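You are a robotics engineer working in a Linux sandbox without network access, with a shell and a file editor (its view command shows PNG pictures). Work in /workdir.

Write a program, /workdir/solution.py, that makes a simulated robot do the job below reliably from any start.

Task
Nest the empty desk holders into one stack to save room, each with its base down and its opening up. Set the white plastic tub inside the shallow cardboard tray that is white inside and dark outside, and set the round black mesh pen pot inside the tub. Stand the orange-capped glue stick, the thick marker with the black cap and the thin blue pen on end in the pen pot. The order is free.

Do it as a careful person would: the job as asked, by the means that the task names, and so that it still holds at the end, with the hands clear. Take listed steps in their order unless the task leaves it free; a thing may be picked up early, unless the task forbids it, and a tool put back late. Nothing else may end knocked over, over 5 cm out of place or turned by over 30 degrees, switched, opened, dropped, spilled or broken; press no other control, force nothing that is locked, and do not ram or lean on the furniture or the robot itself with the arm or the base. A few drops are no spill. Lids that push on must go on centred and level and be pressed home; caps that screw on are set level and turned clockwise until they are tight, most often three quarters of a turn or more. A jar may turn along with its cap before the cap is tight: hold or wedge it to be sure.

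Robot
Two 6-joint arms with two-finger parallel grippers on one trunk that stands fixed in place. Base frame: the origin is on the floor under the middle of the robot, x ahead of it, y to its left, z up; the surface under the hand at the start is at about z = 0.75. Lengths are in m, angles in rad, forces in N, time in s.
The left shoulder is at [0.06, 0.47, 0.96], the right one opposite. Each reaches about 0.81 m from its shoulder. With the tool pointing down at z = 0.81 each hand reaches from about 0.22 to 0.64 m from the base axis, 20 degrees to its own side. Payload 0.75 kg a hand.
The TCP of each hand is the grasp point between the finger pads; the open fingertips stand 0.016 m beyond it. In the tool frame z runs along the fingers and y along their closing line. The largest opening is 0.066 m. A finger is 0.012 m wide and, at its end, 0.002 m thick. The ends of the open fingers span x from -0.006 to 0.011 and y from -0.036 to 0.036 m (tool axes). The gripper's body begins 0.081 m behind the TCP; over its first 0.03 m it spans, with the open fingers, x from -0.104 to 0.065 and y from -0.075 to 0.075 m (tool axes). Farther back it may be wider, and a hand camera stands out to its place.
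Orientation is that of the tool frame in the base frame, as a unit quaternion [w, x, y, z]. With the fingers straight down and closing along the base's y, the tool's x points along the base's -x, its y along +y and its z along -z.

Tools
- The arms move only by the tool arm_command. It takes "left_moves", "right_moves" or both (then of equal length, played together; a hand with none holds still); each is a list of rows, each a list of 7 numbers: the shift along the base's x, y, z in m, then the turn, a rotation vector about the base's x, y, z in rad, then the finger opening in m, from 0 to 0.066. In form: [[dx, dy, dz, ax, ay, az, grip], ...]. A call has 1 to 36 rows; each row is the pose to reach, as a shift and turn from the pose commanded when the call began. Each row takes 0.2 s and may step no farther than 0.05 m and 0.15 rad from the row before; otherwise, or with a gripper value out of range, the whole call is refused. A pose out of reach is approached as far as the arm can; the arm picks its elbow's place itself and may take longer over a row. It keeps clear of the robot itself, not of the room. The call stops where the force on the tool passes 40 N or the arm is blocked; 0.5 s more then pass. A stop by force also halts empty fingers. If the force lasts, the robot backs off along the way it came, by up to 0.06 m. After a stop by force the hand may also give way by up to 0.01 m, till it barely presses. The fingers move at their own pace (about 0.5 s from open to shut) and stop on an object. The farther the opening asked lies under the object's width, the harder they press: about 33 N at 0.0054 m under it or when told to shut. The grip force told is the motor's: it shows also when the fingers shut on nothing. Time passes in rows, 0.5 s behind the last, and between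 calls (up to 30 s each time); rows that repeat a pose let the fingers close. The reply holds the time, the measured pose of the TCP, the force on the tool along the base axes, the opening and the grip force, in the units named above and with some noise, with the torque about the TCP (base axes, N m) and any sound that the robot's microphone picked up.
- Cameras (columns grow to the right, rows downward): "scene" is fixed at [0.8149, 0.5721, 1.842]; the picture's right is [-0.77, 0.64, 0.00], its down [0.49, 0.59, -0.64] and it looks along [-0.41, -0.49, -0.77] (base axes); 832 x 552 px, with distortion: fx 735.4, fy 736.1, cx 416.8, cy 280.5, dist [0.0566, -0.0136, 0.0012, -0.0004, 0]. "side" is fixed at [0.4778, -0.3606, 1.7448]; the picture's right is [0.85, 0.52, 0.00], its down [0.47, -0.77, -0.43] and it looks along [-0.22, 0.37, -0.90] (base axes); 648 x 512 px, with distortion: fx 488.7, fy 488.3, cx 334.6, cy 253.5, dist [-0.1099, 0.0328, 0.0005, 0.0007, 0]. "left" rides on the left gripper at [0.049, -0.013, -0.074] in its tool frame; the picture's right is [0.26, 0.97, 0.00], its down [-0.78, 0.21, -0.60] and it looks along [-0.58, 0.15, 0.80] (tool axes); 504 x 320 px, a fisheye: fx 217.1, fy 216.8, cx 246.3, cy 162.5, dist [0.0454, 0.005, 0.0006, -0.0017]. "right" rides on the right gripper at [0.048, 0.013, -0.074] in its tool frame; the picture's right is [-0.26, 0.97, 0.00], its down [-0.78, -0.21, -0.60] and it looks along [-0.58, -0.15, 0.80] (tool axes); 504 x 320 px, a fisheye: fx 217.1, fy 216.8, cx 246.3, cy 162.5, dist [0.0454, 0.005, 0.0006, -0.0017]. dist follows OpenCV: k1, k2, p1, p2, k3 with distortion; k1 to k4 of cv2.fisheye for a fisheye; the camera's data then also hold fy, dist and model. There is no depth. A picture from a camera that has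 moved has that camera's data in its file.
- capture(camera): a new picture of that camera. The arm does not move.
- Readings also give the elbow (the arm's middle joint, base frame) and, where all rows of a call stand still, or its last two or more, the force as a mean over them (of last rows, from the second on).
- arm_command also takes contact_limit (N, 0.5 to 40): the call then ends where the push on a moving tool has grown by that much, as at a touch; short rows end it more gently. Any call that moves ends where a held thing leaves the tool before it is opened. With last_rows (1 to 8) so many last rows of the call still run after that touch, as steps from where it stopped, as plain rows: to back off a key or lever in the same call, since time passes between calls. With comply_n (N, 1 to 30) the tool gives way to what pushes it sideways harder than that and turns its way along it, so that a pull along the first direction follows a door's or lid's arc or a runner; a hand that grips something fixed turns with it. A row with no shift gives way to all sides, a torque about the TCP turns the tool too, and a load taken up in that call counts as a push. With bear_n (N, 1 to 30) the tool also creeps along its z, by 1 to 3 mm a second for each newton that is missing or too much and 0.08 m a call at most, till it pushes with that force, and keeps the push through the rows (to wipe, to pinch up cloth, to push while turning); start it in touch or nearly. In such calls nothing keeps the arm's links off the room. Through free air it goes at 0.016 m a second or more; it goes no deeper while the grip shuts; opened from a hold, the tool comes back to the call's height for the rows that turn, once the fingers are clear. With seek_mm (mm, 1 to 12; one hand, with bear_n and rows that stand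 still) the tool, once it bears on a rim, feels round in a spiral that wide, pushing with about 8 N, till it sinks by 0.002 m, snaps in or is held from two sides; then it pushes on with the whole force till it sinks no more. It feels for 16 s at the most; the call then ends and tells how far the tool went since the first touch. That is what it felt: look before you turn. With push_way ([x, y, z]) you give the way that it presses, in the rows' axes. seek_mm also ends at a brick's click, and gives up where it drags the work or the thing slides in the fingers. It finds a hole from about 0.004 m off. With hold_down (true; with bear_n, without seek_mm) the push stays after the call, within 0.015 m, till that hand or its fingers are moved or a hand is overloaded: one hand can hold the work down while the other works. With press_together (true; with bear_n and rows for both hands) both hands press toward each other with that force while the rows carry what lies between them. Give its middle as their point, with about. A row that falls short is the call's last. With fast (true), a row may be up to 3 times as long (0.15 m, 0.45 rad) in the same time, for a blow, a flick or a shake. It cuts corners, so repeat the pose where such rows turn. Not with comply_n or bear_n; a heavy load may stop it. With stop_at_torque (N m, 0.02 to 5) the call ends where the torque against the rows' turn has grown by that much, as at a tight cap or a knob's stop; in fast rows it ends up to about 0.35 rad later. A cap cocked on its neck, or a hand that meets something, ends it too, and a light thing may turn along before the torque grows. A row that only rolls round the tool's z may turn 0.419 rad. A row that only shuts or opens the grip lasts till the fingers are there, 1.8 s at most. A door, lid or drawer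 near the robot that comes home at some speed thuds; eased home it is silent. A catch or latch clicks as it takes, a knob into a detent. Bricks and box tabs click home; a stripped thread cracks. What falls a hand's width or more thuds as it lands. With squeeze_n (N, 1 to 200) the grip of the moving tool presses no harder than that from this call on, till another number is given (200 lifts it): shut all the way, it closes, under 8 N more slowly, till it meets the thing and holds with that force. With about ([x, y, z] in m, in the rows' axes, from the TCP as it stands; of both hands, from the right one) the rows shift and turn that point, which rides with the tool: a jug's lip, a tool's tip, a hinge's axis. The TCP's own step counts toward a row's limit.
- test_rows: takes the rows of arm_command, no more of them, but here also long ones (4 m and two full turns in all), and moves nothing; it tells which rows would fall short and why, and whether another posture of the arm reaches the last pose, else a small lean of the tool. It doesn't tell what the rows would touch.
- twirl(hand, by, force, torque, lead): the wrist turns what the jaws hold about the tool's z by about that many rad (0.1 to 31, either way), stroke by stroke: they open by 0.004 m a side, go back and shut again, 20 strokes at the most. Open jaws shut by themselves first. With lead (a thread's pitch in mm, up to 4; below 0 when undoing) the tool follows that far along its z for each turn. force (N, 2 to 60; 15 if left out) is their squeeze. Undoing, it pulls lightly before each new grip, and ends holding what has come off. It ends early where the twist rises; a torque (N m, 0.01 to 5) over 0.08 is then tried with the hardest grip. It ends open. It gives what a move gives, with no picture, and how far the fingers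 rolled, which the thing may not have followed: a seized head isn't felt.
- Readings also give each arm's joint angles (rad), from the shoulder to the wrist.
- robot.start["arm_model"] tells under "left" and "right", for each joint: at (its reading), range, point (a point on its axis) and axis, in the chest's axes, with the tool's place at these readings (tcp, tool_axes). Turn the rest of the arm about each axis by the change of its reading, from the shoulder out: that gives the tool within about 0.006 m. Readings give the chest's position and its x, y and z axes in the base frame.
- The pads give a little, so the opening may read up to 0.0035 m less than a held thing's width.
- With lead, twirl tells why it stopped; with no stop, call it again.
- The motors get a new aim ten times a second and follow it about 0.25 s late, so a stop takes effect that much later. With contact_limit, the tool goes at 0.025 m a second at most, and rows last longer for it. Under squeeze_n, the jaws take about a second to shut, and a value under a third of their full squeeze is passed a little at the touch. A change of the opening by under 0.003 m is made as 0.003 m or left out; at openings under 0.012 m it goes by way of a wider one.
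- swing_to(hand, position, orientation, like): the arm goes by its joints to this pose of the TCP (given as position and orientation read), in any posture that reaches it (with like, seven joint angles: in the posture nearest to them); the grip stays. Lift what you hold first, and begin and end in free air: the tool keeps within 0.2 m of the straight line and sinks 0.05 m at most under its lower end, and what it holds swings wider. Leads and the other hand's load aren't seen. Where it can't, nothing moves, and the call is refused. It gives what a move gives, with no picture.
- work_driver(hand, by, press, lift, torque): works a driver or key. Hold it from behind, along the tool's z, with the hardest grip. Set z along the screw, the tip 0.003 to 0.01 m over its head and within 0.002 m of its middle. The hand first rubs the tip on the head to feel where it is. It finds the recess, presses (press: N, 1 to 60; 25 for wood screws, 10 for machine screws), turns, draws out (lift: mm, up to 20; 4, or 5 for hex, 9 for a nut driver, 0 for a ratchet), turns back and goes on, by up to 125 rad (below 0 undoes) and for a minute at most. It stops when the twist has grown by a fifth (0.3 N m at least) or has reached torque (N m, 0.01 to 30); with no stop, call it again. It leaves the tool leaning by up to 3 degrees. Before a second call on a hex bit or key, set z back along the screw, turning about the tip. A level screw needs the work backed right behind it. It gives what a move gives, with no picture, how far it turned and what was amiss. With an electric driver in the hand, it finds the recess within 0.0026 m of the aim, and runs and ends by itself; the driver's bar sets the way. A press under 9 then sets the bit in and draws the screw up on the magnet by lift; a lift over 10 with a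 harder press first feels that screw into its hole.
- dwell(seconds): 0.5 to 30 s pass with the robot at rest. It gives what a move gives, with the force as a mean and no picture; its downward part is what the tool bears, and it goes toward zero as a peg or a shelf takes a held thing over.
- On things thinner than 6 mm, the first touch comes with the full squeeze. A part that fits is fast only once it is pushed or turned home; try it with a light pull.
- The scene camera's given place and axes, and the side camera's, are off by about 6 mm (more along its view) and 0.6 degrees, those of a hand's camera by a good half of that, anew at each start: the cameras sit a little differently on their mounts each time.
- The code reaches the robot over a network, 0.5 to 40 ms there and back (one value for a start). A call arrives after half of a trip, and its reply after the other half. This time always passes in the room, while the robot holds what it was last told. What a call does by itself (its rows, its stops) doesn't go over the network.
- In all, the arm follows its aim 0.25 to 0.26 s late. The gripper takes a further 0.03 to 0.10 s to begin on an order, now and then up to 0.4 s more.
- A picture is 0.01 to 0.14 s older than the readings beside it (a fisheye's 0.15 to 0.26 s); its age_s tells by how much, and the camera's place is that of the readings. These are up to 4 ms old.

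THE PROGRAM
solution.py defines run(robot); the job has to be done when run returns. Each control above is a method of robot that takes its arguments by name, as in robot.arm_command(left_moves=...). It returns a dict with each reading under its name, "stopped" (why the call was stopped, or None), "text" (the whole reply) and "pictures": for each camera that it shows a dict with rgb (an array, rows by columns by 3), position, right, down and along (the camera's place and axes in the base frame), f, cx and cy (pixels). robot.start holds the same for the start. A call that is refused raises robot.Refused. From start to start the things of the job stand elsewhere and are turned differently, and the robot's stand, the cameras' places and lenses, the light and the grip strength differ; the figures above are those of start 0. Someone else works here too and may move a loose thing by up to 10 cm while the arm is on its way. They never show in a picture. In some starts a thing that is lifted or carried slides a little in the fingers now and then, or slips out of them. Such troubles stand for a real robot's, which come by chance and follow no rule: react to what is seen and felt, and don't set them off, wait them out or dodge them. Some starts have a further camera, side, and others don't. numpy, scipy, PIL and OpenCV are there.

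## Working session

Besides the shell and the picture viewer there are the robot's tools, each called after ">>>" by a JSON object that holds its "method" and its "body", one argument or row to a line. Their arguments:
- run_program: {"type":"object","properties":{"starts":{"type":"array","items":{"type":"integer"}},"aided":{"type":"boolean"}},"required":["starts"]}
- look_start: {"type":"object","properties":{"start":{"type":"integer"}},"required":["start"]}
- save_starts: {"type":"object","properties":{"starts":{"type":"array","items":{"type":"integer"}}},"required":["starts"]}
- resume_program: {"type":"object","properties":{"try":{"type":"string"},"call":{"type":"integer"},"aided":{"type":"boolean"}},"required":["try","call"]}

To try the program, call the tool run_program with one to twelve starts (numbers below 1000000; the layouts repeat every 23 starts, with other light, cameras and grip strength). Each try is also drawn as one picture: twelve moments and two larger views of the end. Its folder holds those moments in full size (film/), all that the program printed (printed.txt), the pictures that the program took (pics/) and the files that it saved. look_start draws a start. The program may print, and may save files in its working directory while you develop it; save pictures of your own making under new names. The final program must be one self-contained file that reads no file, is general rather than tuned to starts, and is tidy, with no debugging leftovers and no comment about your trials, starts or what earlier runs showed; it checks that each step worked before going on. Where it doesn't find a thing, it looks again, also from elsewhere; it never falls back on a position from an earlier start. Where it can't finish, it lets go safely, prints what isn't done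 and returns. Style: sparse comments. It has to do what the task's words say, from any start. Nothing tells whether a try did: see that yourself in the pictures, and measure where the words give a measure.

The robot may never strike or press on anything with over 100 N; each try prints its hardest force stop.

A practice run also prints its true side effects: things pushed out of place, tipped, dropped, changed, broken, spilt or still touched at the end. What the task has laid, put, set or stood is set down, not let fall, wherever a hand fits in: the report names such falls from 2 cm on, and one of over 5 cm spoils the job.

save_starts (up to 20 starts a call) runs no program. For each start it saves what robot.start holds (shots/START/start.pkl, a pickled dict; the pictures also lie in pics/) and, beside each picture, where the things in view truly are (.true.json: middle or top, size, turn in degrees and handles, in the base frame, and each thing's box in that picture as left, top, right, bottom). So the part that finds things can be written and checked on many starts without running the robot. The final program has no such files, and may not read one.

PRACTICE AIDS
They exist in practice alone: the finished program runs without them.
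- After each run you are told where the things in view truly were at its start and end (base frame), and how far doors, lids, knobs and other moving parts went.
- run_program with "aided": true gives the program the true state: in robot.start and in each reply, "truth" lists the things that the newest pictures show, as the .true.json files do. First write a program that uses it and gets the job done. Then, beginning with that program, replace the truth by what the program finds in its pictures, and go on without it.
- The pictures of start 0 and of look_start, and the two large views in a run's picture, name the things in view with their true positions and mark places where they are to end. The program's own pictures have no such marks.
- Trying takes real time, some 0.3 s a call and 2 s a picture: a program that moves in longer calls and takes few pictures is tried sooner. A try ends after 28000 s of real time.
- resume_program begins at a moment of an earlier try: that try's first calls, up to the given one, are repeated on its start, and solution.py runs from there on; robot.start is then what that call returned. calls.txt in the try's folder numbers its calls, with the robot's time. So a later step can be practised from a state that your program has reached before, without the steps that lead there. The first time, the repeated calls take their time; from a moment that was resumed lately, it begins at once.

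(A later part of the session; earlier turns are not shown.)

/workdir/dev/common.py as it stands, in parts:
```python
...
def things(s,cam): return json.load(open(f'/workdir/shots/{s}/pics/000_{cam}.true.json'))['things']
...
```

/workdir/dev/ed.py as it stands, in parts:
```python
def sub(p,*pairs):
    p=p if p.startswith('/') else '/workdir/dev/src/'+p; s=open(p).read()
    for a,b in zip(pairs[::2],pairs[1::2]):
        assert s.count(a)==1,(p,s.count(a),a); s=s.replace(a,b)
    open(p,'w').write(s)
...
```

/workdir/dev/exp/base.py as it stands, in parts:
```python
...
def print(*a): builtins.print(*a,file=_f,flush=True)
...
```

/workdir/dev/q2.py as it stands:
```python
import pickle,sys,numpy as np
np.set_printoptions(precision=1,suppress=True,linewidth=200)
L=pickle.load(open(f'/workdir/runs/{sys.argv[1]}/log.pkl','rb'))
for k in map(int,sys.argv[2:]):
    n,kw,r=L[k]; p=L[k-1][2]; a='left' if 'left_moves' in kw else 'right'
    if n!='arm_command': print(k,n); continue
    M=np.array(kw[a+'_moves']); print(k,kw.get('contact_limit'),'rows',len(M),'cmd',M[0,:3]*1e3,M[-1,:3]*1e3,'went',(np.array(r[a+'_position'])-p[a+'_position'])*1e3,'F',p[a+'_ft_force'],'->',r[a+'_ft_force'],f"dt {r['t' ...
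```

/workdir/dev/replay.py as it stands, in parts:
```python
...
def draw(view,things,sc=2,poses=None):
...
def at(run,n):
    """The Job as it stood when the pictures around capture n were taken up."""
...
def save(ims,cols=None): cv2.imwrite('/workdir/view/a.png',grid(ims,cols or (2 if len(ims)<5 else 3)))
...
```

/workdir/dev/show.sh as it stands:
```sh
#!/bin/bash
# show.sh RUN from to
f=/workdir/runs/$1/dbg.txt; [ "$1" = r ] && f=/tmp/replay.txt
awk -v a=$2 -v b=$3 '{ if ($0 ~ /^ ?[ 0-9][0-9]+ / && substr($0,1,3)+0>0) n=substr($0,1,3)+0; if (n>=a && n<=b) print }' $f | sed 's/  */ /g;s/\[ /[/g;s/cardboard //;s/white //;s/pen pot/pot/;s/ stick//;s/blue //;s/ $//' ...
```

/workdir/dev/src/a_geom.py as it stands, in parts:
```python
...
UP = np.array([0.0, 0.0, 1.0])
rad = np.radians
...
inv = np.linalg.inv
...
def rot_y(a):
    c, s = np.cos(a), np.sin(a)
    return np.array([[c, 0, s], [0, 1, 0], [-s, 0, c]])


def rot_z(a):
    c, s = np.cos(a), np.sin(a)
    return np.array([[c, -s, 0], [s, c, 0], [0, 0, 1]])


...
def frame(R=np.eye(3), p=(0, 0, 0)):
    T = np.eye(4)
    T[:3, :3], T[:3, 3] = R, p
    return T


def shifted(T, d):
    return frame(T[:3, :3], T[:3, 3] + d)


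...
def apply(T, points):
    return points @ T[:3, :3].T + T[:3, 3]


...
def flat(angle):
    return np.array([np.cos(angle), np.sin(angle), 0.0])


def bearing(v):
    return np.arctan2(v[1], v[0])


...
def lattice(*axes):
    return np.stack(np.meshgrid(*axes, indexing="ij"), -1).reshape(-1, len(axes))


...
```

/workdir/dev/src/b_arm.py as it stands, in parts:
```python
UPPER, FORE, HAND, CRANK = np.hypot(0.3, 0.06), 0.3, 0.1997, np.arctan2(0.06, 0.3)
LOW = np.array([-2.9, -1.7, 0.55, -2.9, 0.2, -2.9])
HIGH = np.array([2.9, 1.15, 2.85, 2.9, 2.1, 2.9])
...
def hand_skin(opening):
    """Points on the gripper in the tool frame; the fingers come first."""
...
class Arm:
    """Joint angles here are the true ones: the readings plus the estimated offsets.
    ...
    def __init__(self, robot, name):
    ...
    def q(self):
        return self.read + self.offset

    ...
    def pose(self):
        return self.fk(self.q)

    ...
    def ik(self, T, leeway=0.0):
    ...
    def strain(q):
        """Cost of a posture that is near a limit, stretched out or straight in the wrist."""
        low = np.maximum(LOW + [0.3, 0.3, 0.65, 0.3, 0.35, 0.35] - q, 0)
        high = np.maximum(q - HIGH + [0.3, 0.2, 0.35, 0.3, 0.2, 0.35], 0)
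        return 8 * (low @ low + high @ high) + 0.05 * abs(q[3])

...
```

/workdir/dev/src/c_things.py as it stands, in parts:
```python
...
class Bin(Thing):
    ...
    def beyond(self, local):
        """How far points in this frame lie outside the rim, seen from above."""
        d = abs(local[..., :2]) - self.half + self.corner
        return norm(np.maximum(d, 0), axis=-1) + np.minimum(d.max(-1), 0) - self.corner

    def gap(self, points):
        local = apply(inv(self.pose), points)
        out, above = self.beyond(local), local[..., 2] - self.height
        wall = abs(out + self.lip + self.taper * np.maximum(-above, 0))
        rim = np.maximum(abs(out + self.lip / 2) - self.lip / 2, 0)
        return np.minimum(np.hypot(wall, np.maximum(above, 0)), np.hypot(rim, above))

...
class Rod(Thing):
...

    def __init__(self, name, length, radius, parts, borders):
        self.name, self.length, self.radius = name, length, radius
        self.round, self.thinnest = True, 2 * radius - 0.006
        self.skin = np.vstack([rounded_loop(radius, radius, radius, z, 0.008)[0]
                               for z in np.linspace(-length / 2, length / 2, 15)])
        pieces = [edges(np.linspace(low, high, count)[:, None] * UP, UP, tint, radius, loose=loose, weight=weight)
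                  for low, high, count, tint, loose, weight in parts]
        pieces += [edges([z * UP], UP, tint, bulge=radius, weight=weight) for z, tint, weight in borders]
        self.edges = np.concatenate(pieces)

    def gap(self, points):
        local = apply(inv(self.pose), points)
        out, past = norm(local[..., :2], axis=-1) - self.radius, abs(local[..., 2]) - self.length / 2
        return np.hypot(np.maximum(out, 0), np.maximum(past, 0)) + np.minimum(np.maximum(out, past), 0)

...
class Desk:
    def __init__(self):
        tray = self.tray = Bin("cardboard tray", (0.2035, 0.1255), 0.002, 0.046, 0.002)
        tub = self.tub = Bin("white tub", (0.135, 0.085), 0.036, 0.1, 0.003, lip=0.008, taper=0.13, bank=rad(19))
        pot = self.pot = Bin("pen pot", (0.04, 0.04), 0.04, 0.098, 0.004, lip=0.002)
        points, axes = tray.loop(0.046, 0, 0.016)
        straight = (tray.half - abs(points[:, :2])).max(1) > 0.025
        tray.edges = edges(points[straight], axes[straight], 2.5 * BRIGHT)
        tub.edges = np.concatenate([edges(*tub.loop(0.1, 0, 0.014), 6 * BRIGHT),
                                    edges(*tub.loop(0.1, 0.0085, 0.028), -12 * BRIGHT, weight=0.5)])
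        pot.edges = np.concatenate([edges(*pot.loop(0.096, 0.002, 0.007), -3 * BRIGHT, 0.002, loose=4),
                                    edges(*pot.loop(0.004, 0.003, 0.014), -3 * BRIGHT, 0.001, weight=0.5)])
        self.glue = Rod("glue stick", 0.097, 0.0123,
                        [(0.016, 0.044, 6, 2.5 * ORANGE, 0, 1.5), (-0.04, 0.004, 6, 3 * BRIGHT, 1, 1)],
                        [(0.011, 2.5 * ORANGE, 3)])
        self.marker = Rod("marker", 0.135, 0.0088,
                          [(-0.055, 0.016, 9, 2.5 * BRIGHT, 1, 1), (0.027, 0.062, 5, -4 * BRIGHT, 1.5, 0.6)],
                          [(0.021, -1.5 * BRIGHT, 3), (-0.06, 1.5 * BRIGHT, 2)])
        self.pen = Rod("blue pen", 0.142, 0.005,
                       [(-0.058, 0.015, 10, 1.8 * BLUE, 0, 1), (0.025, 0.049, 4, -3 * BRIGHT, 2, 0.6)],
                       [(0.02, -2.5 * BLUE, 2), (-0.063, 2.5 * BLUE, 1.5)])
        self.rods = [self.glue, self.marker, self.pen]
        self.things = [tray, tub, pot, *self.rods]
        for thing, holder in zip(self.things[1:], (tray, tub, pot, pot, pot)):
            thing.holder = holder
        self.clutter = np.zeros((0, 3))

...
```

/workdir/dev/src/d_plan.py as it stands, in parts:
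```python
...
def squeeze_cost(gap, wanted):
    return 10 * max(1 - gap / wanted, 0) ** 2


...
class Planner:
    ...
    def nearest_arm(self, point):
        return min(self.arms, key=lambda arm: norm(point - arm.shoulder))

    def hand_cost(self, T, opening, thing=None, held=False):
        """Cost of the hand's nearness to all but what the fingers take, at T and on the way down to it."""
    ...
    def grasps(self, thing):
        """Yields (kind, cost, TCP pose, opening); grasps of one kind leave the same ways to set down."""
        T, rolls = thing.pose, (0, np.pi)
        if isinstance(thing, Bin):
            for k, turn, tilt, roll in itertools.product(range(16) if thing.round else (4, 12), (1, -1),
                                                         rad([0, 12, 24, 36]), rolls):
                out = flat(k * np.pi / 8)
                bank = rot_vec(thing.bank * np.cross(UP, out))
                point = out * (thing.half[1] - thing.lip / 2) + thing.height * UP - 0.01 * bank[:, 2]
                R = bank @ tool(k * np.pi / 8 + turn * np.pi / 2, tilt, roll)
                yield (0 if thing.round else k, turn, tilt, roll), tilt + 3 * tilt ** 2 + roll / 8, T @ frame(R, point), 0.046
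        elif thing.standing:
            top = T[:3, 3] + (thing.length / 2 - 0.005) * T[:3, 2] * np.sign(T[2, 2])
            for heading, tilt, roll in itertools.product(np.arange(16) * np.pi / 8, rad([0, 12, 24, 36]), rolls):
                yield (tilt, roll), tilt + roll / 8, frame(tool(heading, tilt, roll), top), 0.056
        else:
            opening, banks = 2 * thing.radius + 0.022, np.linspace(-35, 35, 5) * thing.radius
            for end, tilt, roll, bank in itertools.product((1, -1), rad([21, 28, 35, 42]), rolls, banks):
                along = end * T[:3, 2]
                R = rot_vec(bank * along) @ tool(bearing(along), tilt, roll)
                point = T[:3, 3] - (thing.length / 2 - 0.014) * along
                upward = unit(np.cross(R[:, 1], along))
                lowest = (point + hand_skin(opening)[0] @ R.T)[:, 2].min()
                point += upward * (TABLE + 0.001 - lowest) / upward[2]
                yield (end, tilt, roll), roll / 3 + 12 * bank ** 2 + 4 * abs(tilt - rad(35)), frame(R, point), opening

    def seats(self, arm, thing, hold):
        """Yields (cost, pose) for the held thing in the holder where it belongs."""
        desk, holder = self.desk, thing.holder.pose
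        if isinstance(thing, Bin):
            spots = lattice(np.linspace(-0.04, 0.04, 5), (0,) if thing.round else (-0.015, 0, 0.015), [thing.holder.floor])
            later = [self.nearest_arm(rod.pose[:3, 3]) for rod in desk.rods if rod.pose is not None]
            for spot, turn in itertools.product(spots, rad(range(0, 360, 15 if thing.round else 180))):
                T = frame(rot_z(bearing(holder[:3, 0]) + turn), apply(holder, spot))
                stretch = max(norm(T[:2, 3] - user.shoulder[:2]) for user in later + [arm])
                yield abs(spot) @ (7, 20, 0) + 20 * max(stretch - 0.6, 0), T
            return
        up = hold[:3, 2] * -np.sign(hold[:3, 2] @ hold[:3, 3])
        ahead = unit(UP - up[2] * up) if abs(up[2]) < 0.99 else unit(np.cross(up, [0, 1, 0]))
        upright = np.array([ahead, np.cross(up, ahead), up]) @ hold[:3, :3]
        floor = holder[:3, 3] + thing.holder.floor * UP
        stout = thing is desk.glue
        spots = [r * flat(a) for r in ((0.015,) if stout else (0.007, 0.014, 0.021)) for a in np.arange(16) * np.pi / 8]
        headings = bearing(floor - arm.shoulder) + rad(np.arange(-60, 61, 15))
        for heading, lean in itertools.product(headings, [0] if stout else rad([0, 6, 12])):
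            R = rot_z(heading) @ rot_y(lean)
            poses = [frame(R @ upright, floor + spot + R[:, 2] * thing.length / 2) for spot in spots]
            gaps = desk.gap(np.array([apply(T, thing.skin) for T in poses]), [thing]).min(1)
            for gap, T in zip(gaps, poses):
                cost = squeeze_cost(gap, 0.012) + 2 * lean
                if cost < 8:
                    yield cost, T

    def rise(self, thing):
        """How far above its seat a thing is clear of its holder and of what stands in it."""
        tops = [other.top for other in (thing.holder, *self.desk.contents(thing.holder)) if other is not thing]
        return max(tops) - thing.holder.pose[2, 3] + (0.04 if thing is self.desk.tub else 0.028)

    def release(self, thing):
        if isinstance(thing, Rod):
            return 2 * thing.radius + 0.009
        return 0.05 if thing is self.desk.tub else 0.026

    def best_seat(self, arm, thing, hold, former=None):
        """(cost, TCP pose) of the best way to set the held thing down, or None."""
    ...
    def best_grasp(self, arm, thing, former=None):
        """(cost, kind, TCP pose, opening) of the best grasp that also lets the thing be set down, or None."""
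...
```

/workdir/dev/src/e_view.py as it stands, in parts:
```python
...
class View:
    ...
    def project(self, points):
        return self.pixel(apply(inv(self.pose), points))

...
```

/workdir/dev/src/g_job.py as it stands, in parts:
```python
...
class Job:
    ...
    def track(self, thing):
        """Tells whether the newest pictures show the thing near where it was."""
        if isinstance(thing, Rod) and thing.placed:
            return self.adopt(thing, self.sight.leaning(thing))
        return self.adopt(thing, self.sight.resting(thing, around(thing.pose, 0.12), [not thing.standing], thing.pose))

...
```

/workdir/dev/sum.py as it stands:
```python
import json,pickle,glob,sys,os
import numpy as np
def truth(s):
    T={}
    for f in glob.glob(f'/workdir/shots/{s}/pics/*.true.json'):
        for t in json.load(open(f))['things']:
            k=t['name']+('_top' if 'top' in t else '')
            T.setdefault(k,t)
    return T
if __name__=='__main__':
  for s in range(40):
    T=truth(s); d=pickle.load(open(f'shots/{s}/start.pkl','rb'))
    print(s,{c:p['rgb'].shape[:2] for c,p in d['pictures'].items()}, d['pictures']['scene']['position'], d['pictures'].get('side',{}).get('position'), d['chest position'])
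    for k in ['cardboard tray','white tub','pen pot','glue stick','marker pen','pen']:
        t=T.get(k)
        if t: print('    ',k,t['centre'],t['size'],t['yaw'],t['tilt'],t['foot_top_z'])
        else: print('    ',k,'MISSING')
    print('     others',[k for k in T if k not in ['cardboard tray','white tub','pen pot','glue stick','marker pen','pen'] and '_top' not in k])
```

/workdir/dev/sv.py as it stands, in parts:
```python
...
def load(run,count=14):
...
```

View /workdir/view/a.png

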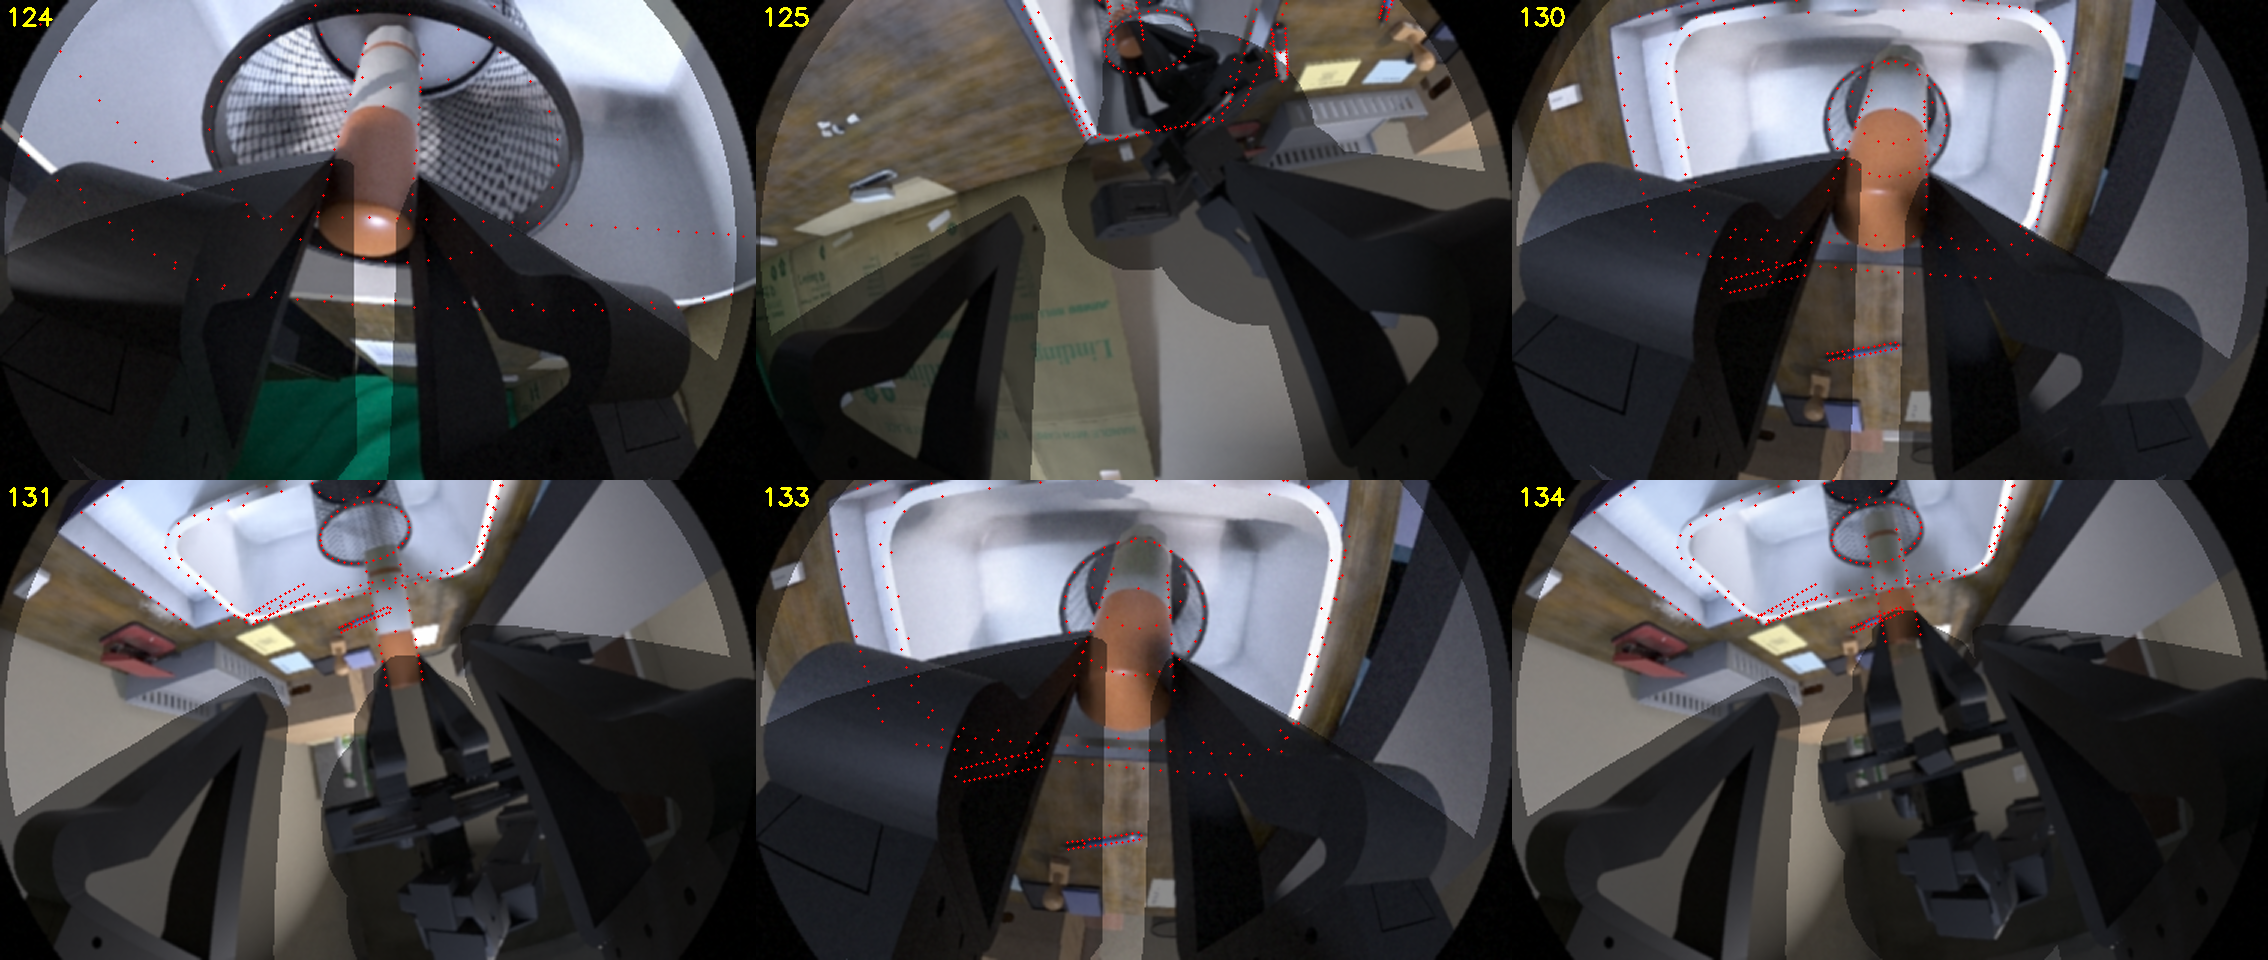

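```bash
cd /workdir/dev && grep -n "TROUBLE\|===\|STOP" ../runs/011_start72/dbg.txt ../runs/011_start73/dbg.txt | cut -d: -f3- | cut -c1-110; ./show.sh 011_start73 178 200 150 | grep -v "best_grasp\|track True pot" | head -24;  ./show.sh 011_start70 205 222 150 | head -24
```

```text
 32  fetch === white tub
 62  fetch === pen pot
 99  fetch === glue stick
128   TROUBLE deliver the glue stick didn't come to rest in the pen pot
134    STOP stopped in row 4 (left hand): the force on the tool passed its limit at 40 N (the readings are fro
134    TROUBLE slide the left arm was stopped
153  fetch === glue stick
186  fetch === marker
223  fetch === blue pen
273 review ===
322 review ===
 32  fetch === white tub
 62  fetch === pen pot
 94  fetch === glue stick
127  fetch === marker
166  fetch === blue pen
182   TROUBLE fetch the fingers missed the blue pen
191  fetch === blue pen
247 review ===
179 advance l [434 416 753] h-88 t36 camlow e[1 1 16] 0.9d w33.0 TOUCH lag[-1, 0, 4, 10]
182 TROUBLE fetch the fingers missed the pen
182 find pen
183 go r [300 -520 1080] h0 t0 camlow e[0 2 2] 0.7d w66.0
184 go l [437 364 1041] h76 t0 camhi e[1 1 1] 0.2d w66.0
186 go l [389 294 1030] h73 t15 camlow e[0 -2 0] 0.5d w66.0
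188 go l [290 343 1003] h13 t30 camlow e[1 1 -2] 0.5d w66.0
190 go l [341 466 1003] h-47 t30 camlow e[-3 0 -2] 0.6d w66.0
191 seek True pen @[443 339 754] lean 90 sup 3.20/3.91 err [-1 -1 0] tilt 36
191 find pen @[443 339 754] lean 90 sup 3.20/3.91 err [-1 -1 0] tilt 36
191 fetch === pen
193 go l [443 281 830] h89 t35 camlow e[4 -2 4] 0.3d w32.0
194 track True pen @[442 336 754] lean 90 sup 0.66/1.00 err [-2 -4 0] tilt 36
195 slide l [442 279 808] h89 t35 camlow e[0 1 1] 0.4d w32.0
196 track True pen @[442 336 754] lean 90 sup 0.53/1.00 err [-2 -4 0] tilt 36
197 slide l [441 279 800] h88 t35 camlow e[-1 0 -1] 0.3d w32.0
199 advance l [441 279 778] h88 t35 camlow e[2 -1 2] 0.5d w32.0 lag[-1, 2]
206 TROUBLE fetch the fingers missed the pen
206 find pen
207 go l [444 212 1041] h-169 t0 camhi e[1 -2 -1] 0.5d w65.9
209 go l [443 333 1003] h-79 t30 camlow e[3 1 0] 0.1d w65.9
211 go l [334 257 1003] h-19 t30 camlow e[-1 -2 4] 0.7d w65.9
213 go l [284 133 962] h26 t45 camlow e[0 0 -1] 0.9d w65.9
214 seek True pen @[451 199 755] lean 90 sup 3.73/4.00 err [6 -3 0] tilt 0
214 find pen @[451 199 755] lean 90 sup 3.73/4.00 err [6 -3 0] tilt 0
214 fetch === pen
214 best_grasp 16.4 [394 207 770] h-8 t21 camlow
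214 best_grasp None
215 go l [394 207 830] h-8 t21 camlow e[0 0 -1] 0.4d w31.8
216 track True pen @[453 200 754] lean 90 sup 0.80/1.00 err [8 -2 -1] tilt 0
216 best_grasp 16.8 [396 208 770] h-9 t21 camlow
217 slide l [396 208 808] h-9 t21 camlow e[-1 1 0] 0.6d w31.8
218 track True pen @[454 200 754] lean 90 sup 0.77/1.00 err [9 -2 -1] tilt 0
218 best_grasp 16.4 [397 208 770] h-9 t21 camlow
219 slide l [397 208 800] h-9 t21 camlow e[2 -1 2] 0.5d w31.8
221 advance l [397 208 778] h-9 t21 camlow e[3 -2 23] 1.3d w31.8 TOUCH lag[11]
```

```bash
cd /workdir/dev && ./show.sh 011_start73 166 182 150 | head -24; python3 - <<'E'
import pickle,numpy as np
L=pickle.load(open('../runs/011_start73/log.pkl','rb'))
for k in range(166,184):
    r=L[k][2]; t=[t for t in r['truth'] or [] if t['name']=='pen']; print(k,L[k][0][:3],r['t'],r['left_grip_width'],r['left_gripper_force'],t and (t[0]['centre'],t[0].get('yaw'),t[0].get('tilt')))
E
./show.sh 011_start72 116 134 150 | grep -v "track True pot"; ./show.sh 011_start72 262 331 150 | grep -v " go \|track True t"
```

```text
166 track True pot @[386 -9 804] lean 0 sup 0.96/1.30 err [-6 -1 0] tilt 0
166 track True marker @[378 5 826] lean 4 sup 0.66/0.82 err [-5 -3 0] tilt 89
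166 fetch === pen
166 best_grasp 2.2 [431 413 773] h-88 t36 camlow
168 go l [421 415 832] h-88 t36 camlow e[0 0 2] 0.5d w32.0
169 track True pen @[421 361 754] lean 90 sup 0.92/1.00 err [-1 2 -1] tilt 0
169 best_grasp 2.3 [429 417 773] h-88 t36 camlow
170 slide l [423 419 810] h-88 t36 camlow e[0 -1 -1] 0.3d w32.0
171 track True pen @[422 360 754] lean 90 sup 0.86/1.00 err [0 1 -1] tilt 0
171 best_grasp 2.0 [431 417 773] h-88 t36 camlow
172 slide l [426 418 802] h-88 t36 camlow e[-2 0 -1] 0.3d w32.0
174 advance l [429 417 781] h-88 t36 camlow e[2 1 2] 0.7d w32.0 lag[1, 2]
179 advance l [434 416 753] h-88 t36 camlow e[1 1 16] 0.9d w33.0 TOUCH lag[-1, 0, 4, 10]
182 TROUBLE fetch the fingers missed the pen
182 find pen
166 cap 290.6 0.0271 0.2 ([0.422, 0.359, 0.755], 78.0, 0)
167 arm 300.9 0.032 0.1 ([0.422, 0.359, 0.755], 78.0, 0)
168 arm 302.2 0.032 0.0 ([0.422, 0.359, 0.755], 78.0, 0)
169 cap 302.2 0.032 0.0 ([0.422, 0.359, 0.755], 78.0, 0)
170 arm 304.0 0.032 0.0 ([0.422, 0.359, 0.755], 78.0, 0)
171 cap 304.0 0.032 0.0 ([0.422, 0.359, 0.755], 78.0, 0)
172 arm 305.5 0.032 0.1 ([0.422, 0.359, 0.755], 78.0, 0)
173 arm 306.8 0.032 0.0 ([0.422, 0.359, 0.755], 78.0, 0)
174 arm 308.1 0.032 0.1 ([0.422, 0.359, 0.755], 78.0, 0)
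175 arm 309.4 0.032 0.0 ([0.422, 0.359, 0.755], 78.0, 0)
176 arm 310.7 0.032 0.1 ([0.422, 0.359, 0.755], 78.0, 0)
177 arm 312.0 0.0327 1.7 ([0.422, 0.359, 0.755], 78.0, 0)
178 arm 314.6 0.0333 4.1 ([0.422, 0.359, 0.755], 78.0, 0)
179 arm 315.5 0.033 3.3 ([0.422, 0.359, 0.755], 78.0, 0)
180 arm 317.0 0.0 22.8 ([0.444, 0.34, 0.754], 89.0, 36)
181 arm 318.5 0.032 0.1 ([0.444, 0.34, 0.754], 89.0, 36)
182 arm 320.6 0.032 0.1 ([0.444, 0.34, 0.754], 89.0, 36)
183 arm 326.0 0.032 0.0 ([0.444, 0.34, 0.754], 89.0, 36)
116 slide l [394 -3 962] h-70 t24 camlow e[0 1 -3] 0.5d w23.2
121 advance l [394 -3 862] h-70 t24 camlow e[0 -1 2] 0.5d w23.2 lag[3, 1, 0, 2, 2]
125 advance l [394 -3 830] h-70 t24 camlow e[1 -3 24] 1.3d w23.2 TOUCH lag[0, 5, 10]
127 inspect True glue @[405 -24 793] lean 28 sup 0.58/0.64 err [6 -13 -14] tilt 0 hold [7 2 63] [0.05, -0.07, -1.0]
128 slide l [394 -3 962] h-70 t24 camlow e[-1 1 1] 0.2d w23.2
128 TROUBLE deliver the glue didn't come to rest in the pot
129 go r [423 -163 1061] h101 t45 camlow e[-2 0 1] 0.5d w65.7
131 go l [380 11 996] h-58 t5 camhi e[1 -1 1] 0.7d w23.2
133 inspect False glue @[379 0 935] lean 1 sup 0.64/1.83 err [2 13 -20] tilt 28 hold [7 2 63] [0.05, -0.07, -1.0]
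134 STOP stopped in row 4 (left hand): the force on the tool passed its limit at 40 N (the readings are from after the stop); the commanded pose is no
134 TROUBLE slide the left arm was stopped
263 track True pot @[389 7 804] lean 0 sup 0.70/0.89 err [-2 3 0] tilt 0
263 track False pen @[383 -14 830] lean 2 sup 0.03/0.40 err [-12 -23 12] tilt 82
263 find pen
273 track True pot @[386 6 803] lean 1 sup 2.94/3.82 err [-5 2 -1] tilt 0
273 seek True pen @[390 15 825] lean 18 sup 1.15/2.71 err [-5 6 7] tilt 82
273 find pen @[390 15 825] lean 18 sup 1.15/2.71 err [-5 6 7] tilt 82
273 review ===
282 track True pot @[387 9 803] lean 0 sup 2.62/3.69 err [-4 5 -1] tilt 0
282 track True glue @[404 1 809] lean 2 sup 2.04/2.72 err [-5 6 2] tilt 0
282 track True marker @[380 20 826] lean 1 sup 1.35/2.49 err [-4 3 0] tilt 91
282 track False pen @[390 15 825] lean 18 sup 0.11/2.24 err [-5 6 7] tilt 82
282 find pen
290 track True pot @[387 9 804] lean 0 sup 2.62/3.71 err [-4 5 0] tilt 0
290 seek False pen @[390 15 825] lean 18 sup 0.15/2.24 err [-5 6 7] tilt 82
322 track True pot @[387 9 803] lean 0 sup 4.73/6.70 err [-4 5 -1] tilt 0
322 seek True pen @[394 25 826] lean 17 sup 2.75/5.13 err [-1 16 8] tilt 82
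322 find pen @[394 25 826] lean 17 sup 2.75/5.13 err [-1 16 8] tilt 82
322 review ===
330 track True pot @[387 9 803] lean 1 sup 2.78/3.90 err [-4 5 -1] tilt 0
330 track True glue @[402 0 809] lean 3 sup 1.65/3.11 err [-7 5 2] tilt 0
330 track True marker @[381 19 827] lean 3 sup 1.36/2.73 err [-3 2 1] tilt 91
330 track False pen @[394 25 826] lean 17 sup 0.22/2.18 err [-1 16 8] tilt 82
```

```bash
cd /workdir/dev && python3 - <<'E'
from replay import *
ims=[]
for n in (263,281):
    J=at('011_start72',n); J.track(J.desk.pot)
    for v in J.sight.views:
        u=v.project(J.desk.pot.pose[:3,3]+.1*UP); im=cv2.copyMakeBorder(draw(v,[J.desk.pot],3),300,300,300,300,0); x,y=np.clip((u*3).astype(int),0,[1500,950])+100; ims.append(im[y:y+400,x:x+400])
save(ims,3)
E
```

```text
(no output)
```

View /workdir/view/a.png

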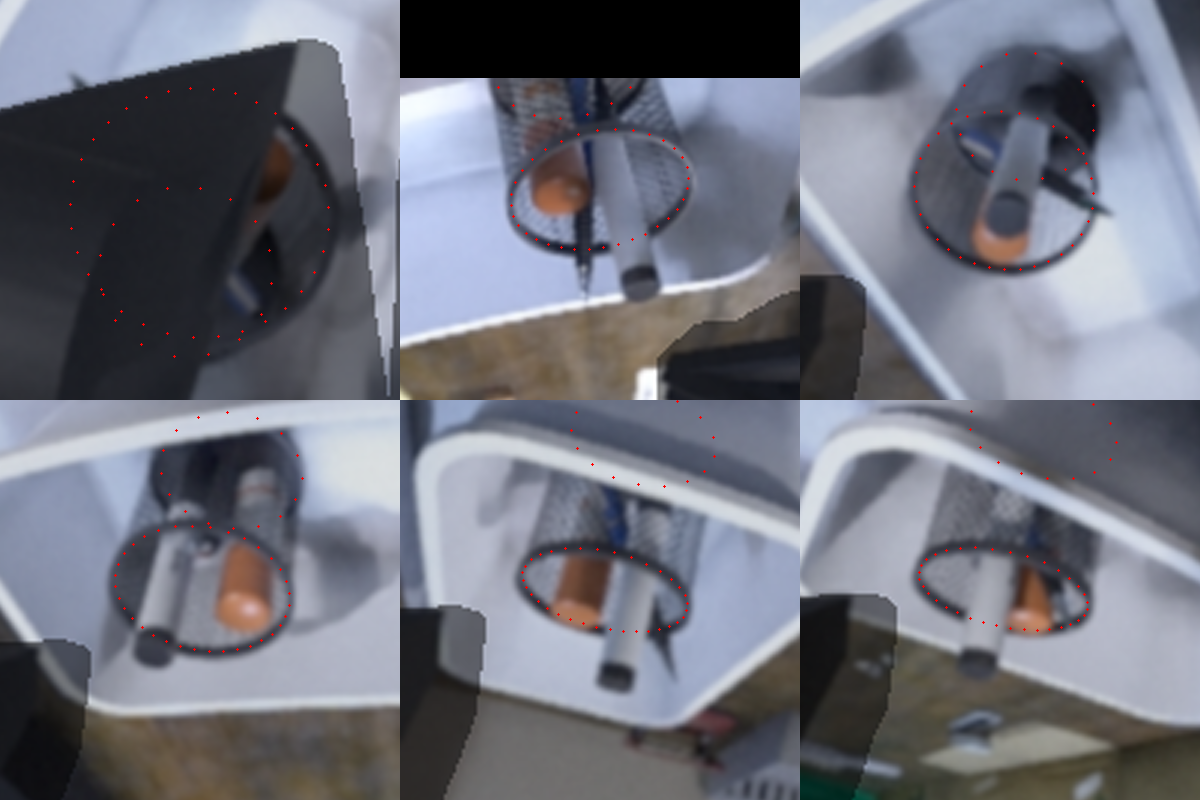

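```bash
cd /workdir/dev && python3 q2.py 011_start70 105 108 109 | cut -c1-200;  python3 q2.py 011_start72 131 134 135| cut -c1-200; python3 - <<'E'
import pickle,numpy as np
for r,k in((70,108),(72,134)):
    L=pickle.load(open(f'../runs/011_start{r}/log.pkl','rb')); print(L[k-1][2]['left_joint angles'],L[k][2]['left_joint angles'],(np.array(L[k][1]['left_moves'])[:4,:6]*1e3).round().tolist()); print(L[k][2]['text'][:400])
E
```

```text
105 None rows 26 cmd [-0.4  0.7 18.8] [  49.9 -328.9   86.6] went [  55.9 -332.4   88.5] F [-1.3, 1.2, -12.5] -> [-14.9, 33.9, -9.0] dt 5.8 
108 None rows 27 cmd [ 0.8  1.3 19.4] [-51.7 331.5 -96.2] went [ 0.4  3.5 -1.4] F [-14.9, 33.9, -9.0] -> [-14.9, 31.7, -8.8] dt 1.8 stopped in row 3 (left hand): the force on the tool passed its limit
109 None rows 26 cmd [ 0.2  1.  19.8] [-53.1 327.6 -94.3] went [-54.8 324.6 -83.9] F [-14.9, 31.7, -8.8] -> [3.1, -1.2, 7.1] dt 5.8 
131 None rows 2 cmd [-0.4  0.4  0. ] [-0.4  0.4  0. ] went [-0.7  1.1 -0.1] F [-20.2, 29.2, -11.7] -> [-20.0, 28.9, -12.3] dt 0.9 
134 None rows 5 cmd [-0.7  1.  11.7] [-1.3  2.6  2.3] went [-1.1  0.7 -4.2] F [-20.0, 28.9, -12.3] -> [-18.5, 27.1, -11.3] dt 1.8 stopped in row 4 (left hand): the force on the tool passed its limit a
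135 None rows 31 cmd [ 0.3  2.6 19.7] [ 177.   171.8 -111.8] went [ 177.4  169.9 -105.1] F [-18.5, 27.1, -11.3] -> [3.7, -3.1, 6.6] dt 6.8 
[1.122, 0.824, 0.0, 0.649, 0.176, 1.346, -0.426] [1.117, 0.796, 0.0, 0.707, 0.182, 1.312, -0.44] [[1.0, 1.0, 19.0, -32.0, -12.0, -1.0], [-0.0, 8.0, 23.0, -37.0, -13.0, -10.0], [-2.0, 18.0, 22.0, -37.0, -13.0, -21.0], [-3.0, 29.0, 21.0, -37.0, -12.0, -34.0]]
t: 230.1
left_position: [0.2999, -0.102, 0.9618]
left_orientation: [0.122, 0.683, 0.706, -0.139]
left_ft_force: [-14.9, 31.7, -8.8]
left_wrist_torque: [-0.33, -0.05, 0.04]
left_grip_width: 0.0041
left_gripper_force: 24.9
left_joint angles: [1.117, 0.796, 0.0, 0.707, 0.182, 1.312, -0.44]
left_elbow: [0.1721, 0.2399, 1.1271]
right_position: [0.4198, -0.2007, 0.9898]
right_orientation: [-0.163, 0.831
[0.962, 0.782, 0.0, 0.569, 0.016, 1.682, 2.091] [0.962, 0.763, 0.0, 0.618, 0.023, 1.651, 2.098] [[-1.0, 1.0, 12.0, -18.0, -13.0, 0.0], [-1.0, 2.0, 17.0, -31.0, -20.0, 1.0], [-1.0, 2.0, 10.0, -35.0, -19.0, 4.0], [-1.0, 3.0, 2.0, -40.0, -18.0, 8.0]]
t: 254.9
left_position: [0.3806, 0.003, 0.9936]
left_orientation: [-0.009, -0.536, 0.842, -0.054]
left_ft_force: [-18.5, 27.1, -11.3]
left_wrist_torque: [-0.3, -0.2, 0.02]
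left_grip_width: 0.0232
left_gripper_force: 32.8
left_joint angles: [0.962, 0.763, 0.0, 0.618, 0.023, 1.651, 2.098]
left_elbow: [0.203, 0.2651, 1.136]
right_position: [0.4217, -0.1652, 1.0526]
right_orientation: [-0.235, 0.726, 
```

```bash
cd /workdir/dev && cat plan_test.py; grep -n "def truth" -A8 common.py
```

```text
import sys,time,pickle
src=''.join(open(f'/workdir/dev/src/{f}.py').read() for f in ('a_geom','b_arm','c_things','d_plan')); exec(src)
from sum import truth
np.set_printoptions(precision=2,suppress=True,linewidth=200)
def set_truth(desk,T):
    for th,k in zip(desk.things,['cardboard tray','white tub','pen pot','glue stick','marker pen','pen']):
        t=T[k]; c=np.array(t['centre']); a=rad(t['yaw'])
        if th is desk.tray: th.pose=frame(rot_z(a+np.pi/2),[c[0],c[1],.75])
        elif isinstance(th,Bin): th.pose=frame(rot_z(a),[c[0],c[1],t['foot_top_z'][0]])
        elif th is desk.glue: th.pose=frame(np.eye(3),c)
        else: th.pose=frame(rot_z(a)@rot_y(np.pi/2),c)
    desk.clutter=np.array([[*T['rubber stamp']['centre'][:2],.828]])
class Rb: pass
def desc(T): return f"h{np.degrees(bearing(T[:3,2])):5.0f} t{np.degrees(np.arccos(-T[2,2])):3.0f} {'camlow' if T[2,0]<0 else 'camhi '}"
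if __name__=='__main__':
  for s in (map(int,sys.argv[1:]) if len(sys.argv)>1 else range(23)):
    T=truth(s)
    if 'cardboard tray' not in T: T=dict(truth(s+23 if s+23<40 else s),**T)
    if 'cardboard tray' not in T: continue
    r=Rb(); r.start=pickle.load(open(f'/workdir/shots/{s}/start.pkl','rb'))
    desk=Desk(); set_truth(desk,T); arms={n:Arm(r,n) for n in('left','right')}; P=Planner(desk,arms); out=[]
    for th in desk.things[1:]:
        arm=arms['right' if th is desk.tub else 'left']; t0=time.time()
        g=P.best_grasp(arm,th); t1=time.time()
        if not g: print(s,th.name,'NO GRASP'); break
        hold=inv(g[1])@th.pose; up=shifted(g[1],P.rise(th)*UP); arm.read=arm.ik(up)
        c,Tp=P.best_seat(arm,th,hold,arm.q); t2=time.time(); arm.opening=.01
        path=P.route(arm,shifted(Tp,P.rise(th)*UP),th,hold)
        print(s,f'{th.name:11s} cost {g[0]:4.1f} hand {P.hand_cost(g[1],g[2],th):4.1f}',desc(g[1]),arm.ik(g[1])[2:],f'| {c:4.1f} hand {P.hand_cost(Tp,P.release(th),th):4.1f}',desc(Tp),arm.ik(Tp)[2:],'path',path and len(path),f't {t1-t0:.1f} {t2-t1:.1f} {time.time()-t2:.1f}')
        th.pose=Tp@hold
```

```bash
cd /workdir/dev && python3 - <<'E'
from ed import *
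sub('b_arm.py','[-2.9, -1.7, 0.55,','[-2.9, -1.7, 0.6,','''        return 8 * (low @ low + high @ high) + 0.05 * abs(q[3])''','''        return 8 * (low @ low + high @ high) + 0.05 * abs(q[3]) + 20 * max(0.85 - q[2], 0)''','[0.3, 0.3, 0.65, 0.3','[0.3, 0.3, 0.6, 0.3')
sub('c_things.py','def __init__(self, name, length, radius, parts, borders):','def __init__(self, name, length, radius, stub, parts, borders):',
'''        self.round, self.thinnest = True''','''        self.stub = stub  # length left behind the grasp
        self.round, self.thinnest = True''','0.097, 0.0123,','0.097, 0.0123, 0.008,','0.135, 0.0088,','0.135, 0.0088, 0.015,','0.142, 0.005,','0.142, 0.005, 0.023,')
sub('d_plan.py','(thing.length / 2 - 0.014) * along','(thing.length / 2 - thing.stub) * along',
'''    return 10 * max(1 - gap / wanted, 0) ** 2''','''    return 10 * max(1 - gap / wanted, 0) ** 2 if gap > wanted / 6 else np.inf''',
'''                if cost < 8:
''','''                if cost < np.inf:
''','''            spots = lattice(np.linspace(-0.04, 0.04, 5), (0,) if thing.round else (-0.015, 0, 0.015), [thing.holder.floor])
''','''            spots = lattice(np.linspace(-0.04, 0.04, 5), np.linspace(-1, 1, 5) * (0.01 if thing.round else 0.03),
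                            [thing.holder.floor])
''','abs(spot) @ (7, 20, 0) + 20 * max(stretch - 0.6, 0), T','abs(spot) @ (7, 60 if thing.round else 20, 0) + 40 * max(stretch - 0.6, 0), T')
E
cat > plan_test.py <<'E'
import sys,time,pickle,os
src=''.join(open(f'/workdir/dev/src/{f}.py').read() for f in ('a_geom','b_arm','c_things','d_plan')); exec(src)
from sum import truth
def set_truth(desk,T):
    for th,k in zip(desk.things,['cardboard tray','white tub','pen pot','glue stick','marker pen','pen']):
        t=T[k]; c=np.array(t['centre']); a=rad(t['yaw'])
        if th is desk.tray: th.pose=frame(rot_z(a+np.pi/2),[c[0],c[1],.75])
        elif isinstance(th,Bin): th.pose=frame(rot_z(a),[c[0],c[1],t['foot_top_z'][0]])
        elif th is desk.glue: th.pose=frame(np.eye(3),c)
        else: th.pose=frame(rot_z(a)@rot_y(np.pi/2),c)
    desk.clutter=np.array([[*T['rubber stamp']['centre'][:2],.828]])
class Rb: pass
MOVE=float(os.environ.get('MOVE',0)); rng=np.random.default_rng(int(os.environ.get('SEED',0)))
tl=lambda T:f"{np.degrees(np.arccos(-T[2,2])):2.0f}"
if __name__=='__main__':
  for s in (map(int,sys.argv[1:]) if len(sys.argv)>1 else range(23)):
    T=truth(s)
    if 'cardboard tray' not in T: T=dict(truth(s+23 if s+23<40 else s),**T)
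    if 'cardboard tray' not in T: continue
    r=Rb(); r.start=pickle.load(open(f'/workdir/shots/{s}/start.pkl','rb'))
    desk=Desk(); set_truth(desk,T); arms=Arm(r,'left'),Arm(r,'right'); arms[0].other,arms[1].other=arms[::-1]; P=Planner(desk,arms); out=[]
    for th in desk.things[1:]:
        for _ in range(50*(MOVE>0)):
            M=shifted(th.pose,MOVE*flat(rng.uniform(0,7)))
            if desk.gap(apply(M,th.skin),[th]).min()>.008 and desk.tray.beyond(apply(inv(desk.tray.pose),M[:3,3]))>0: th.pose=M; break
        near=P.nearest_arm(th.pose[:3,3]); O=[]
        for arm in(near,near.other):
            g=None if O and O[0][0]<4 else P.best_grasp(arm,th)
            if g: O.append((g[0]+(arm is not near),arm,*g[2:]))
        if not O: out.append(f'NO {th.name} {th.pose[:2,3].round(2)}'); th.pose=None if isinstance(th,Rod) else th.pose; continue
        c,arm,G,op=min(O,key=lambda o:o[0]); hold=inv(G)@th.pose; c2,Tp=P.best_seat(arm,th,hold)
        out.append(f"{arm.name[0]}{c:4.1f} t{tl(G)} h{P.hand_cost(G,op,th):.0f},{P.hand_cost(Tp,P.release(th),th,True):.0f} q{arm.ik(G)[2]:.1f},{arm.ik(shifted(Tp,P.rise(th)*UP))[2]:.1f}")
        th.pose=Tp@hold
    print(f'{s:2d}',*out,sep='|',flush=True)
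E
time python3 plan_test.py
```

```text
 0|r 1.6 t19 h0,0 q2.5,1.7|l 1.3 t12 h0,0 q2.4,0.9|l 5.7 t24 h0,5 q2.1,1.0|l 1.7 t35 h0,0 q1.6,1.6|l 3.4 t36 h0,1 q2.2,1.0
 1|r 2.8 t19 h0,0 q2.4,1.8|l 2.6 t24 h0,0 q2.4,1.0|l 8.3 t24 h0,5 q1.5,0.7|l 4.5 t27 h1,0 q1.3,1.6|l 6.4 t35 h0,4 q2.1,1.1
 2|r 1.5 t19 h0,0 q1.9,1.1|l 0.7 t 0 h0,0 q2.3,1.0|l 5.3 t24 h0,5 q1.9,1.2|l 4.4 t27 h0,0 q1.9,1.7|l 0.8 t35 h0,0 q2.4,1.2
 3|r 0.4 t19 h0,0 q2.3,1.3|l 1.1 t 0 h0,0 q2.5,0.8|l 5.4 t24 h0,5 q1.4,1.1|l 3.3 t23 h0,0 q1.3,1.6|l 0.9 t35 h0,0 q2.2,1.2
 4|r 0.2 t19 h0,0 q1.6,1.3|l 1.1 t12 h0,0 q2.5,1.0|l 5.5 t24 h0,5 q2.1,1.1|l 1.9 t28 h0,0 q1.6,1.3|l 3.2 t36 h0,1 q2.0,1.1
 5|r 0.9 t19 h0,0 q1.6,1.1|l 1.5 t12 h0,0 q2.5,0.8|l 5.6 t24 h0,5 q2.0,0.9|l 1.7 t35 h0,0 q1.5,1.1|l 3.7 t35 h0,2 q2.5,0.9
 6|r 1.1 t19 h0,0 q1.7,1.2|l 1.0 t12 h0,0 q2.4,1.0|l 5.3 t24 h0,5 q1.8,1.1|l 7.9 t27 h3,0 q1.8,1.8|l 2.2 t30 h0,0 q2.6,1.2
 7|r 0.3 t19 h0,0 q2.1,1.5|l 1.0 t12 h0,0 q2.2,1.0|l 5.2 t24 h0,4 q1.9,1.0|l 2.3 t29 h0,0 q1.5,1.5|l 4.5 t28 h2,1 q1.3,1.7
 8|r 0.3 t19 h0,0 q2.1,1.5|l 1.0 t12 h0,0 q2.3,1.0|l 5.1 t24 h0,4 q1.8,1.0|l11.2 t27 h7,0 q1.7,1.8|l 1.2 t35 h0,0 q1.5,1.7
 9|r 0.3 t19 h0,0 q2.0,1.3|l 0.9 t 0 h0,0 q2.5,0.9|l 5.5 t24 h0,5 q2.3,1.1|l 2.0 t28 h0,0 q1.6,1.3|l 8.4 t23 h0,5 q1.2,1.2
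10|r 0.2 t19 h0,0 q2.1,1.3|l 0.9 t12 h0,0 q2.4,1.0|l 5.5 t24 h0,5 q2.2,1.1|l 2.1 t35 h1,0 q2.0,1.3|l11.5 t22 h2,3 q0.8,1.2
12|r 2.0 t19 h0,0 q2.1,1.7|l 1.7 t24 h0,0 q2.2,1.1|l 5.6 t24 h0,4 q1.5,0.8|l 4.8 t27 h1,0 q1.4,1.2|l 1.7 t42 h0,0 q1.9,1.3
13|r 0.5 t19 h0,0 q1.6,1.3|l 0.4 t 0 h0,0 q2.6,1.2|l 5.2 t12 h0,5 q2.3,1.1|l 5.1 t23 h1,0 q2.2,2.0|l 1.9 t36 h0,1 q2.6,1.4
14|r 1.2 t19 h0,0 q2.0,1.5|l 1.1 t12 h0,0 q2.3,0.9|l 5.3 t24 h0,5 q1.9,1.0|l 3.7 t27 h0,0 q1.6,1.3|l 1.4 t36 h0,0 q1.9,1.5
15|r 1.1 t19 h0,0 q1.8,1.2|l 1.3 t12 h0,0 q2.4,0.9|l 5.4 t24 h0,4 q2.1,1.0|l 3.2 t35 h2,0 q1.4,1.1|l 3.8 t35 h0,2 q2.1,1.0
16|r 1.0 t19 h0,0 q2.0,1.2|l 1.0 t12 h0,0 q2.1,1.0|l 5.3 t24 h0,4 q2.1,1.1|NO marker [0.53 0.23]|l 0.6 t35 h0,0 q1.4,1.2
17|r 0.3 t19 h0,0 q2.1,1.5|l 0.9 t12 h0,0 q2.2,1.0|l 5.1 t24 h0,4 q1.8,1.1|l 1.9 t28 h0,0 q1.6,1.8|l 6.8 t23 h0,2 q1.8,1.2
18|r 4.4 t19 h0,0 q2.0,1.1|l 5.2 t36 h0,0 q1.5,1.0|l10.2 t36 h0,8 q1.7,0.8|l10.1 t27 h7,0 q1.2,1.2|l 4.8 t36 h0,2 q2.2,0.9
19|r 0.4 t19 h0,0 q2.1,1.6|l 1.0 t12 h0,0 q2.0,1.0|l 5.1 t24 h0,4 q2.0,1.0|l 3.1 t23 h0,0 q1.5,1.8|l 1.8 t35 h0,0 q1.6,1.1
20|r 1.0 t19 h0,0 q1.9,1.2|l 1.4 t12 h0,0 q2.5,0.8|l 5.4 t24 h0,4 q1.8,0.9|l 1.4 t35 h0,0 q1.7,1.1|l 4.5 t35 h0,3 q2.1,0.9
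21|r 0.4 t19 h0,0 q2.1,1.6|l 1.0 t12 h0,0 q2.5,1.0|l 5.2 t24 h0,4 q2.2,1.1|l 2.1 t35 h0,0 q1.7,1.7|l 3.6 t28 h0,2 q2.0,1.1
real	1m15.309s
user	1m14.805s
sys	0m0.095s
```

```bash
cd /workdir/dev && cat > r4.py <<'E'
import plan_test as pt
from plan_test import *
pt.squeeze_cost=lambda gap,wanted:10*max(1-gap/wanted,0)**2
for s,k in((16,4),(8,4),(18,4),(6,4),(10,5),(9,5)):
    T=truth(s); r=Rb(); r.start=pickle.load(open(f'/workdir/shots/{s}/start.pkl','rb'))
    desk=Desk(); set_truth(desk,T); arms=Arm(r,'left'),Arm(r,'right'); P=Planner(desk,arms)
    for th in desk.things[1:k+1]:
        arm=P.nearest_arm(th.pose[:3,3]); c,kind,G,op=P.best_grasp(arm,th)
        if th is not desk.things[k]: hold=inv(G)@th.pose; th.pose=P.best_seat(arm,th,hold)[1]@hold
    print(s,f'{c:.1f}',th.pose[:2,3].round(2),round(np.degrees(bearing(th.pose[:3,2]))),np.round(kind,2),'q',arm.ik(G).round(1),f'strain {arm.strain(arm.ik(G)):.1f} hand {P.hand_cost(G,op,th):.1f}',end=' ')
    for part in hand_skin(op):
        pts=apply(G,part); print('|',*[f'{o.name[-4:]} {o.gap(pts).min()*1e3:.0f}' for o in desk.things if o is not th and o.gap(pts).min()<.02],f'all {desk.gap(pts,[th]).min()*1e3:.0f} z {pts[:,2].min()*1e3-750:.0f}',end='')
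    print()
E
python3 r4.py
```

```text
16 11.5 [0.53 0.23] 100 [-1.    0.61  0.  ] q [-0.2  0.7  1.7 -0.9  0.8  1.9] strain 0.0 hand 10.0 |  pen 17 all 17 z 1| all 0 z 36
8 11.2 [0.52 0.15] 19 [1.   0.37 0.  ] q [-0.8  0.7  1.7  0.5  0.4 -1.6] strain 0.2 hand 7.4 | tray 4 all 4 z 1|  tub 10 all 10 z 52
18 10.1 [0.62 0.11] 18 [1.   0.37 0.  ] q [-0.7  0.9  1.2  0.2  0.6 -1.2] strain 0.0 hand 6.7 | tray 16 all 16 z 1|  tub 5 all 5 z 52
6 7.7 [0.53 0.21] 21 [1.   0.37 0.  ] q [-0.6  0.6  1.8  0.5  0.3 -1.5] strain 0.5 hand 3.4 | tray 5 all 5 z 1| all 22 z 52
10 11.5 [0.51 0.27] -63 [-1.    0.37  3.14] q [-0.6  1.1  0.8  0.3  1.6  0.5] strain 3.0 hand 1.5 | all 42 z 1| tray 18  tub 15 all 15 z 59
9 8.4 [0.44 0.28] 104 [1.   0.37 0.  ] q [-0.6  0.9  1.2  0.1  1.5 -2.4] strain 0.0 hand 0.1 | all 51 z 1| all 22 z 55
```

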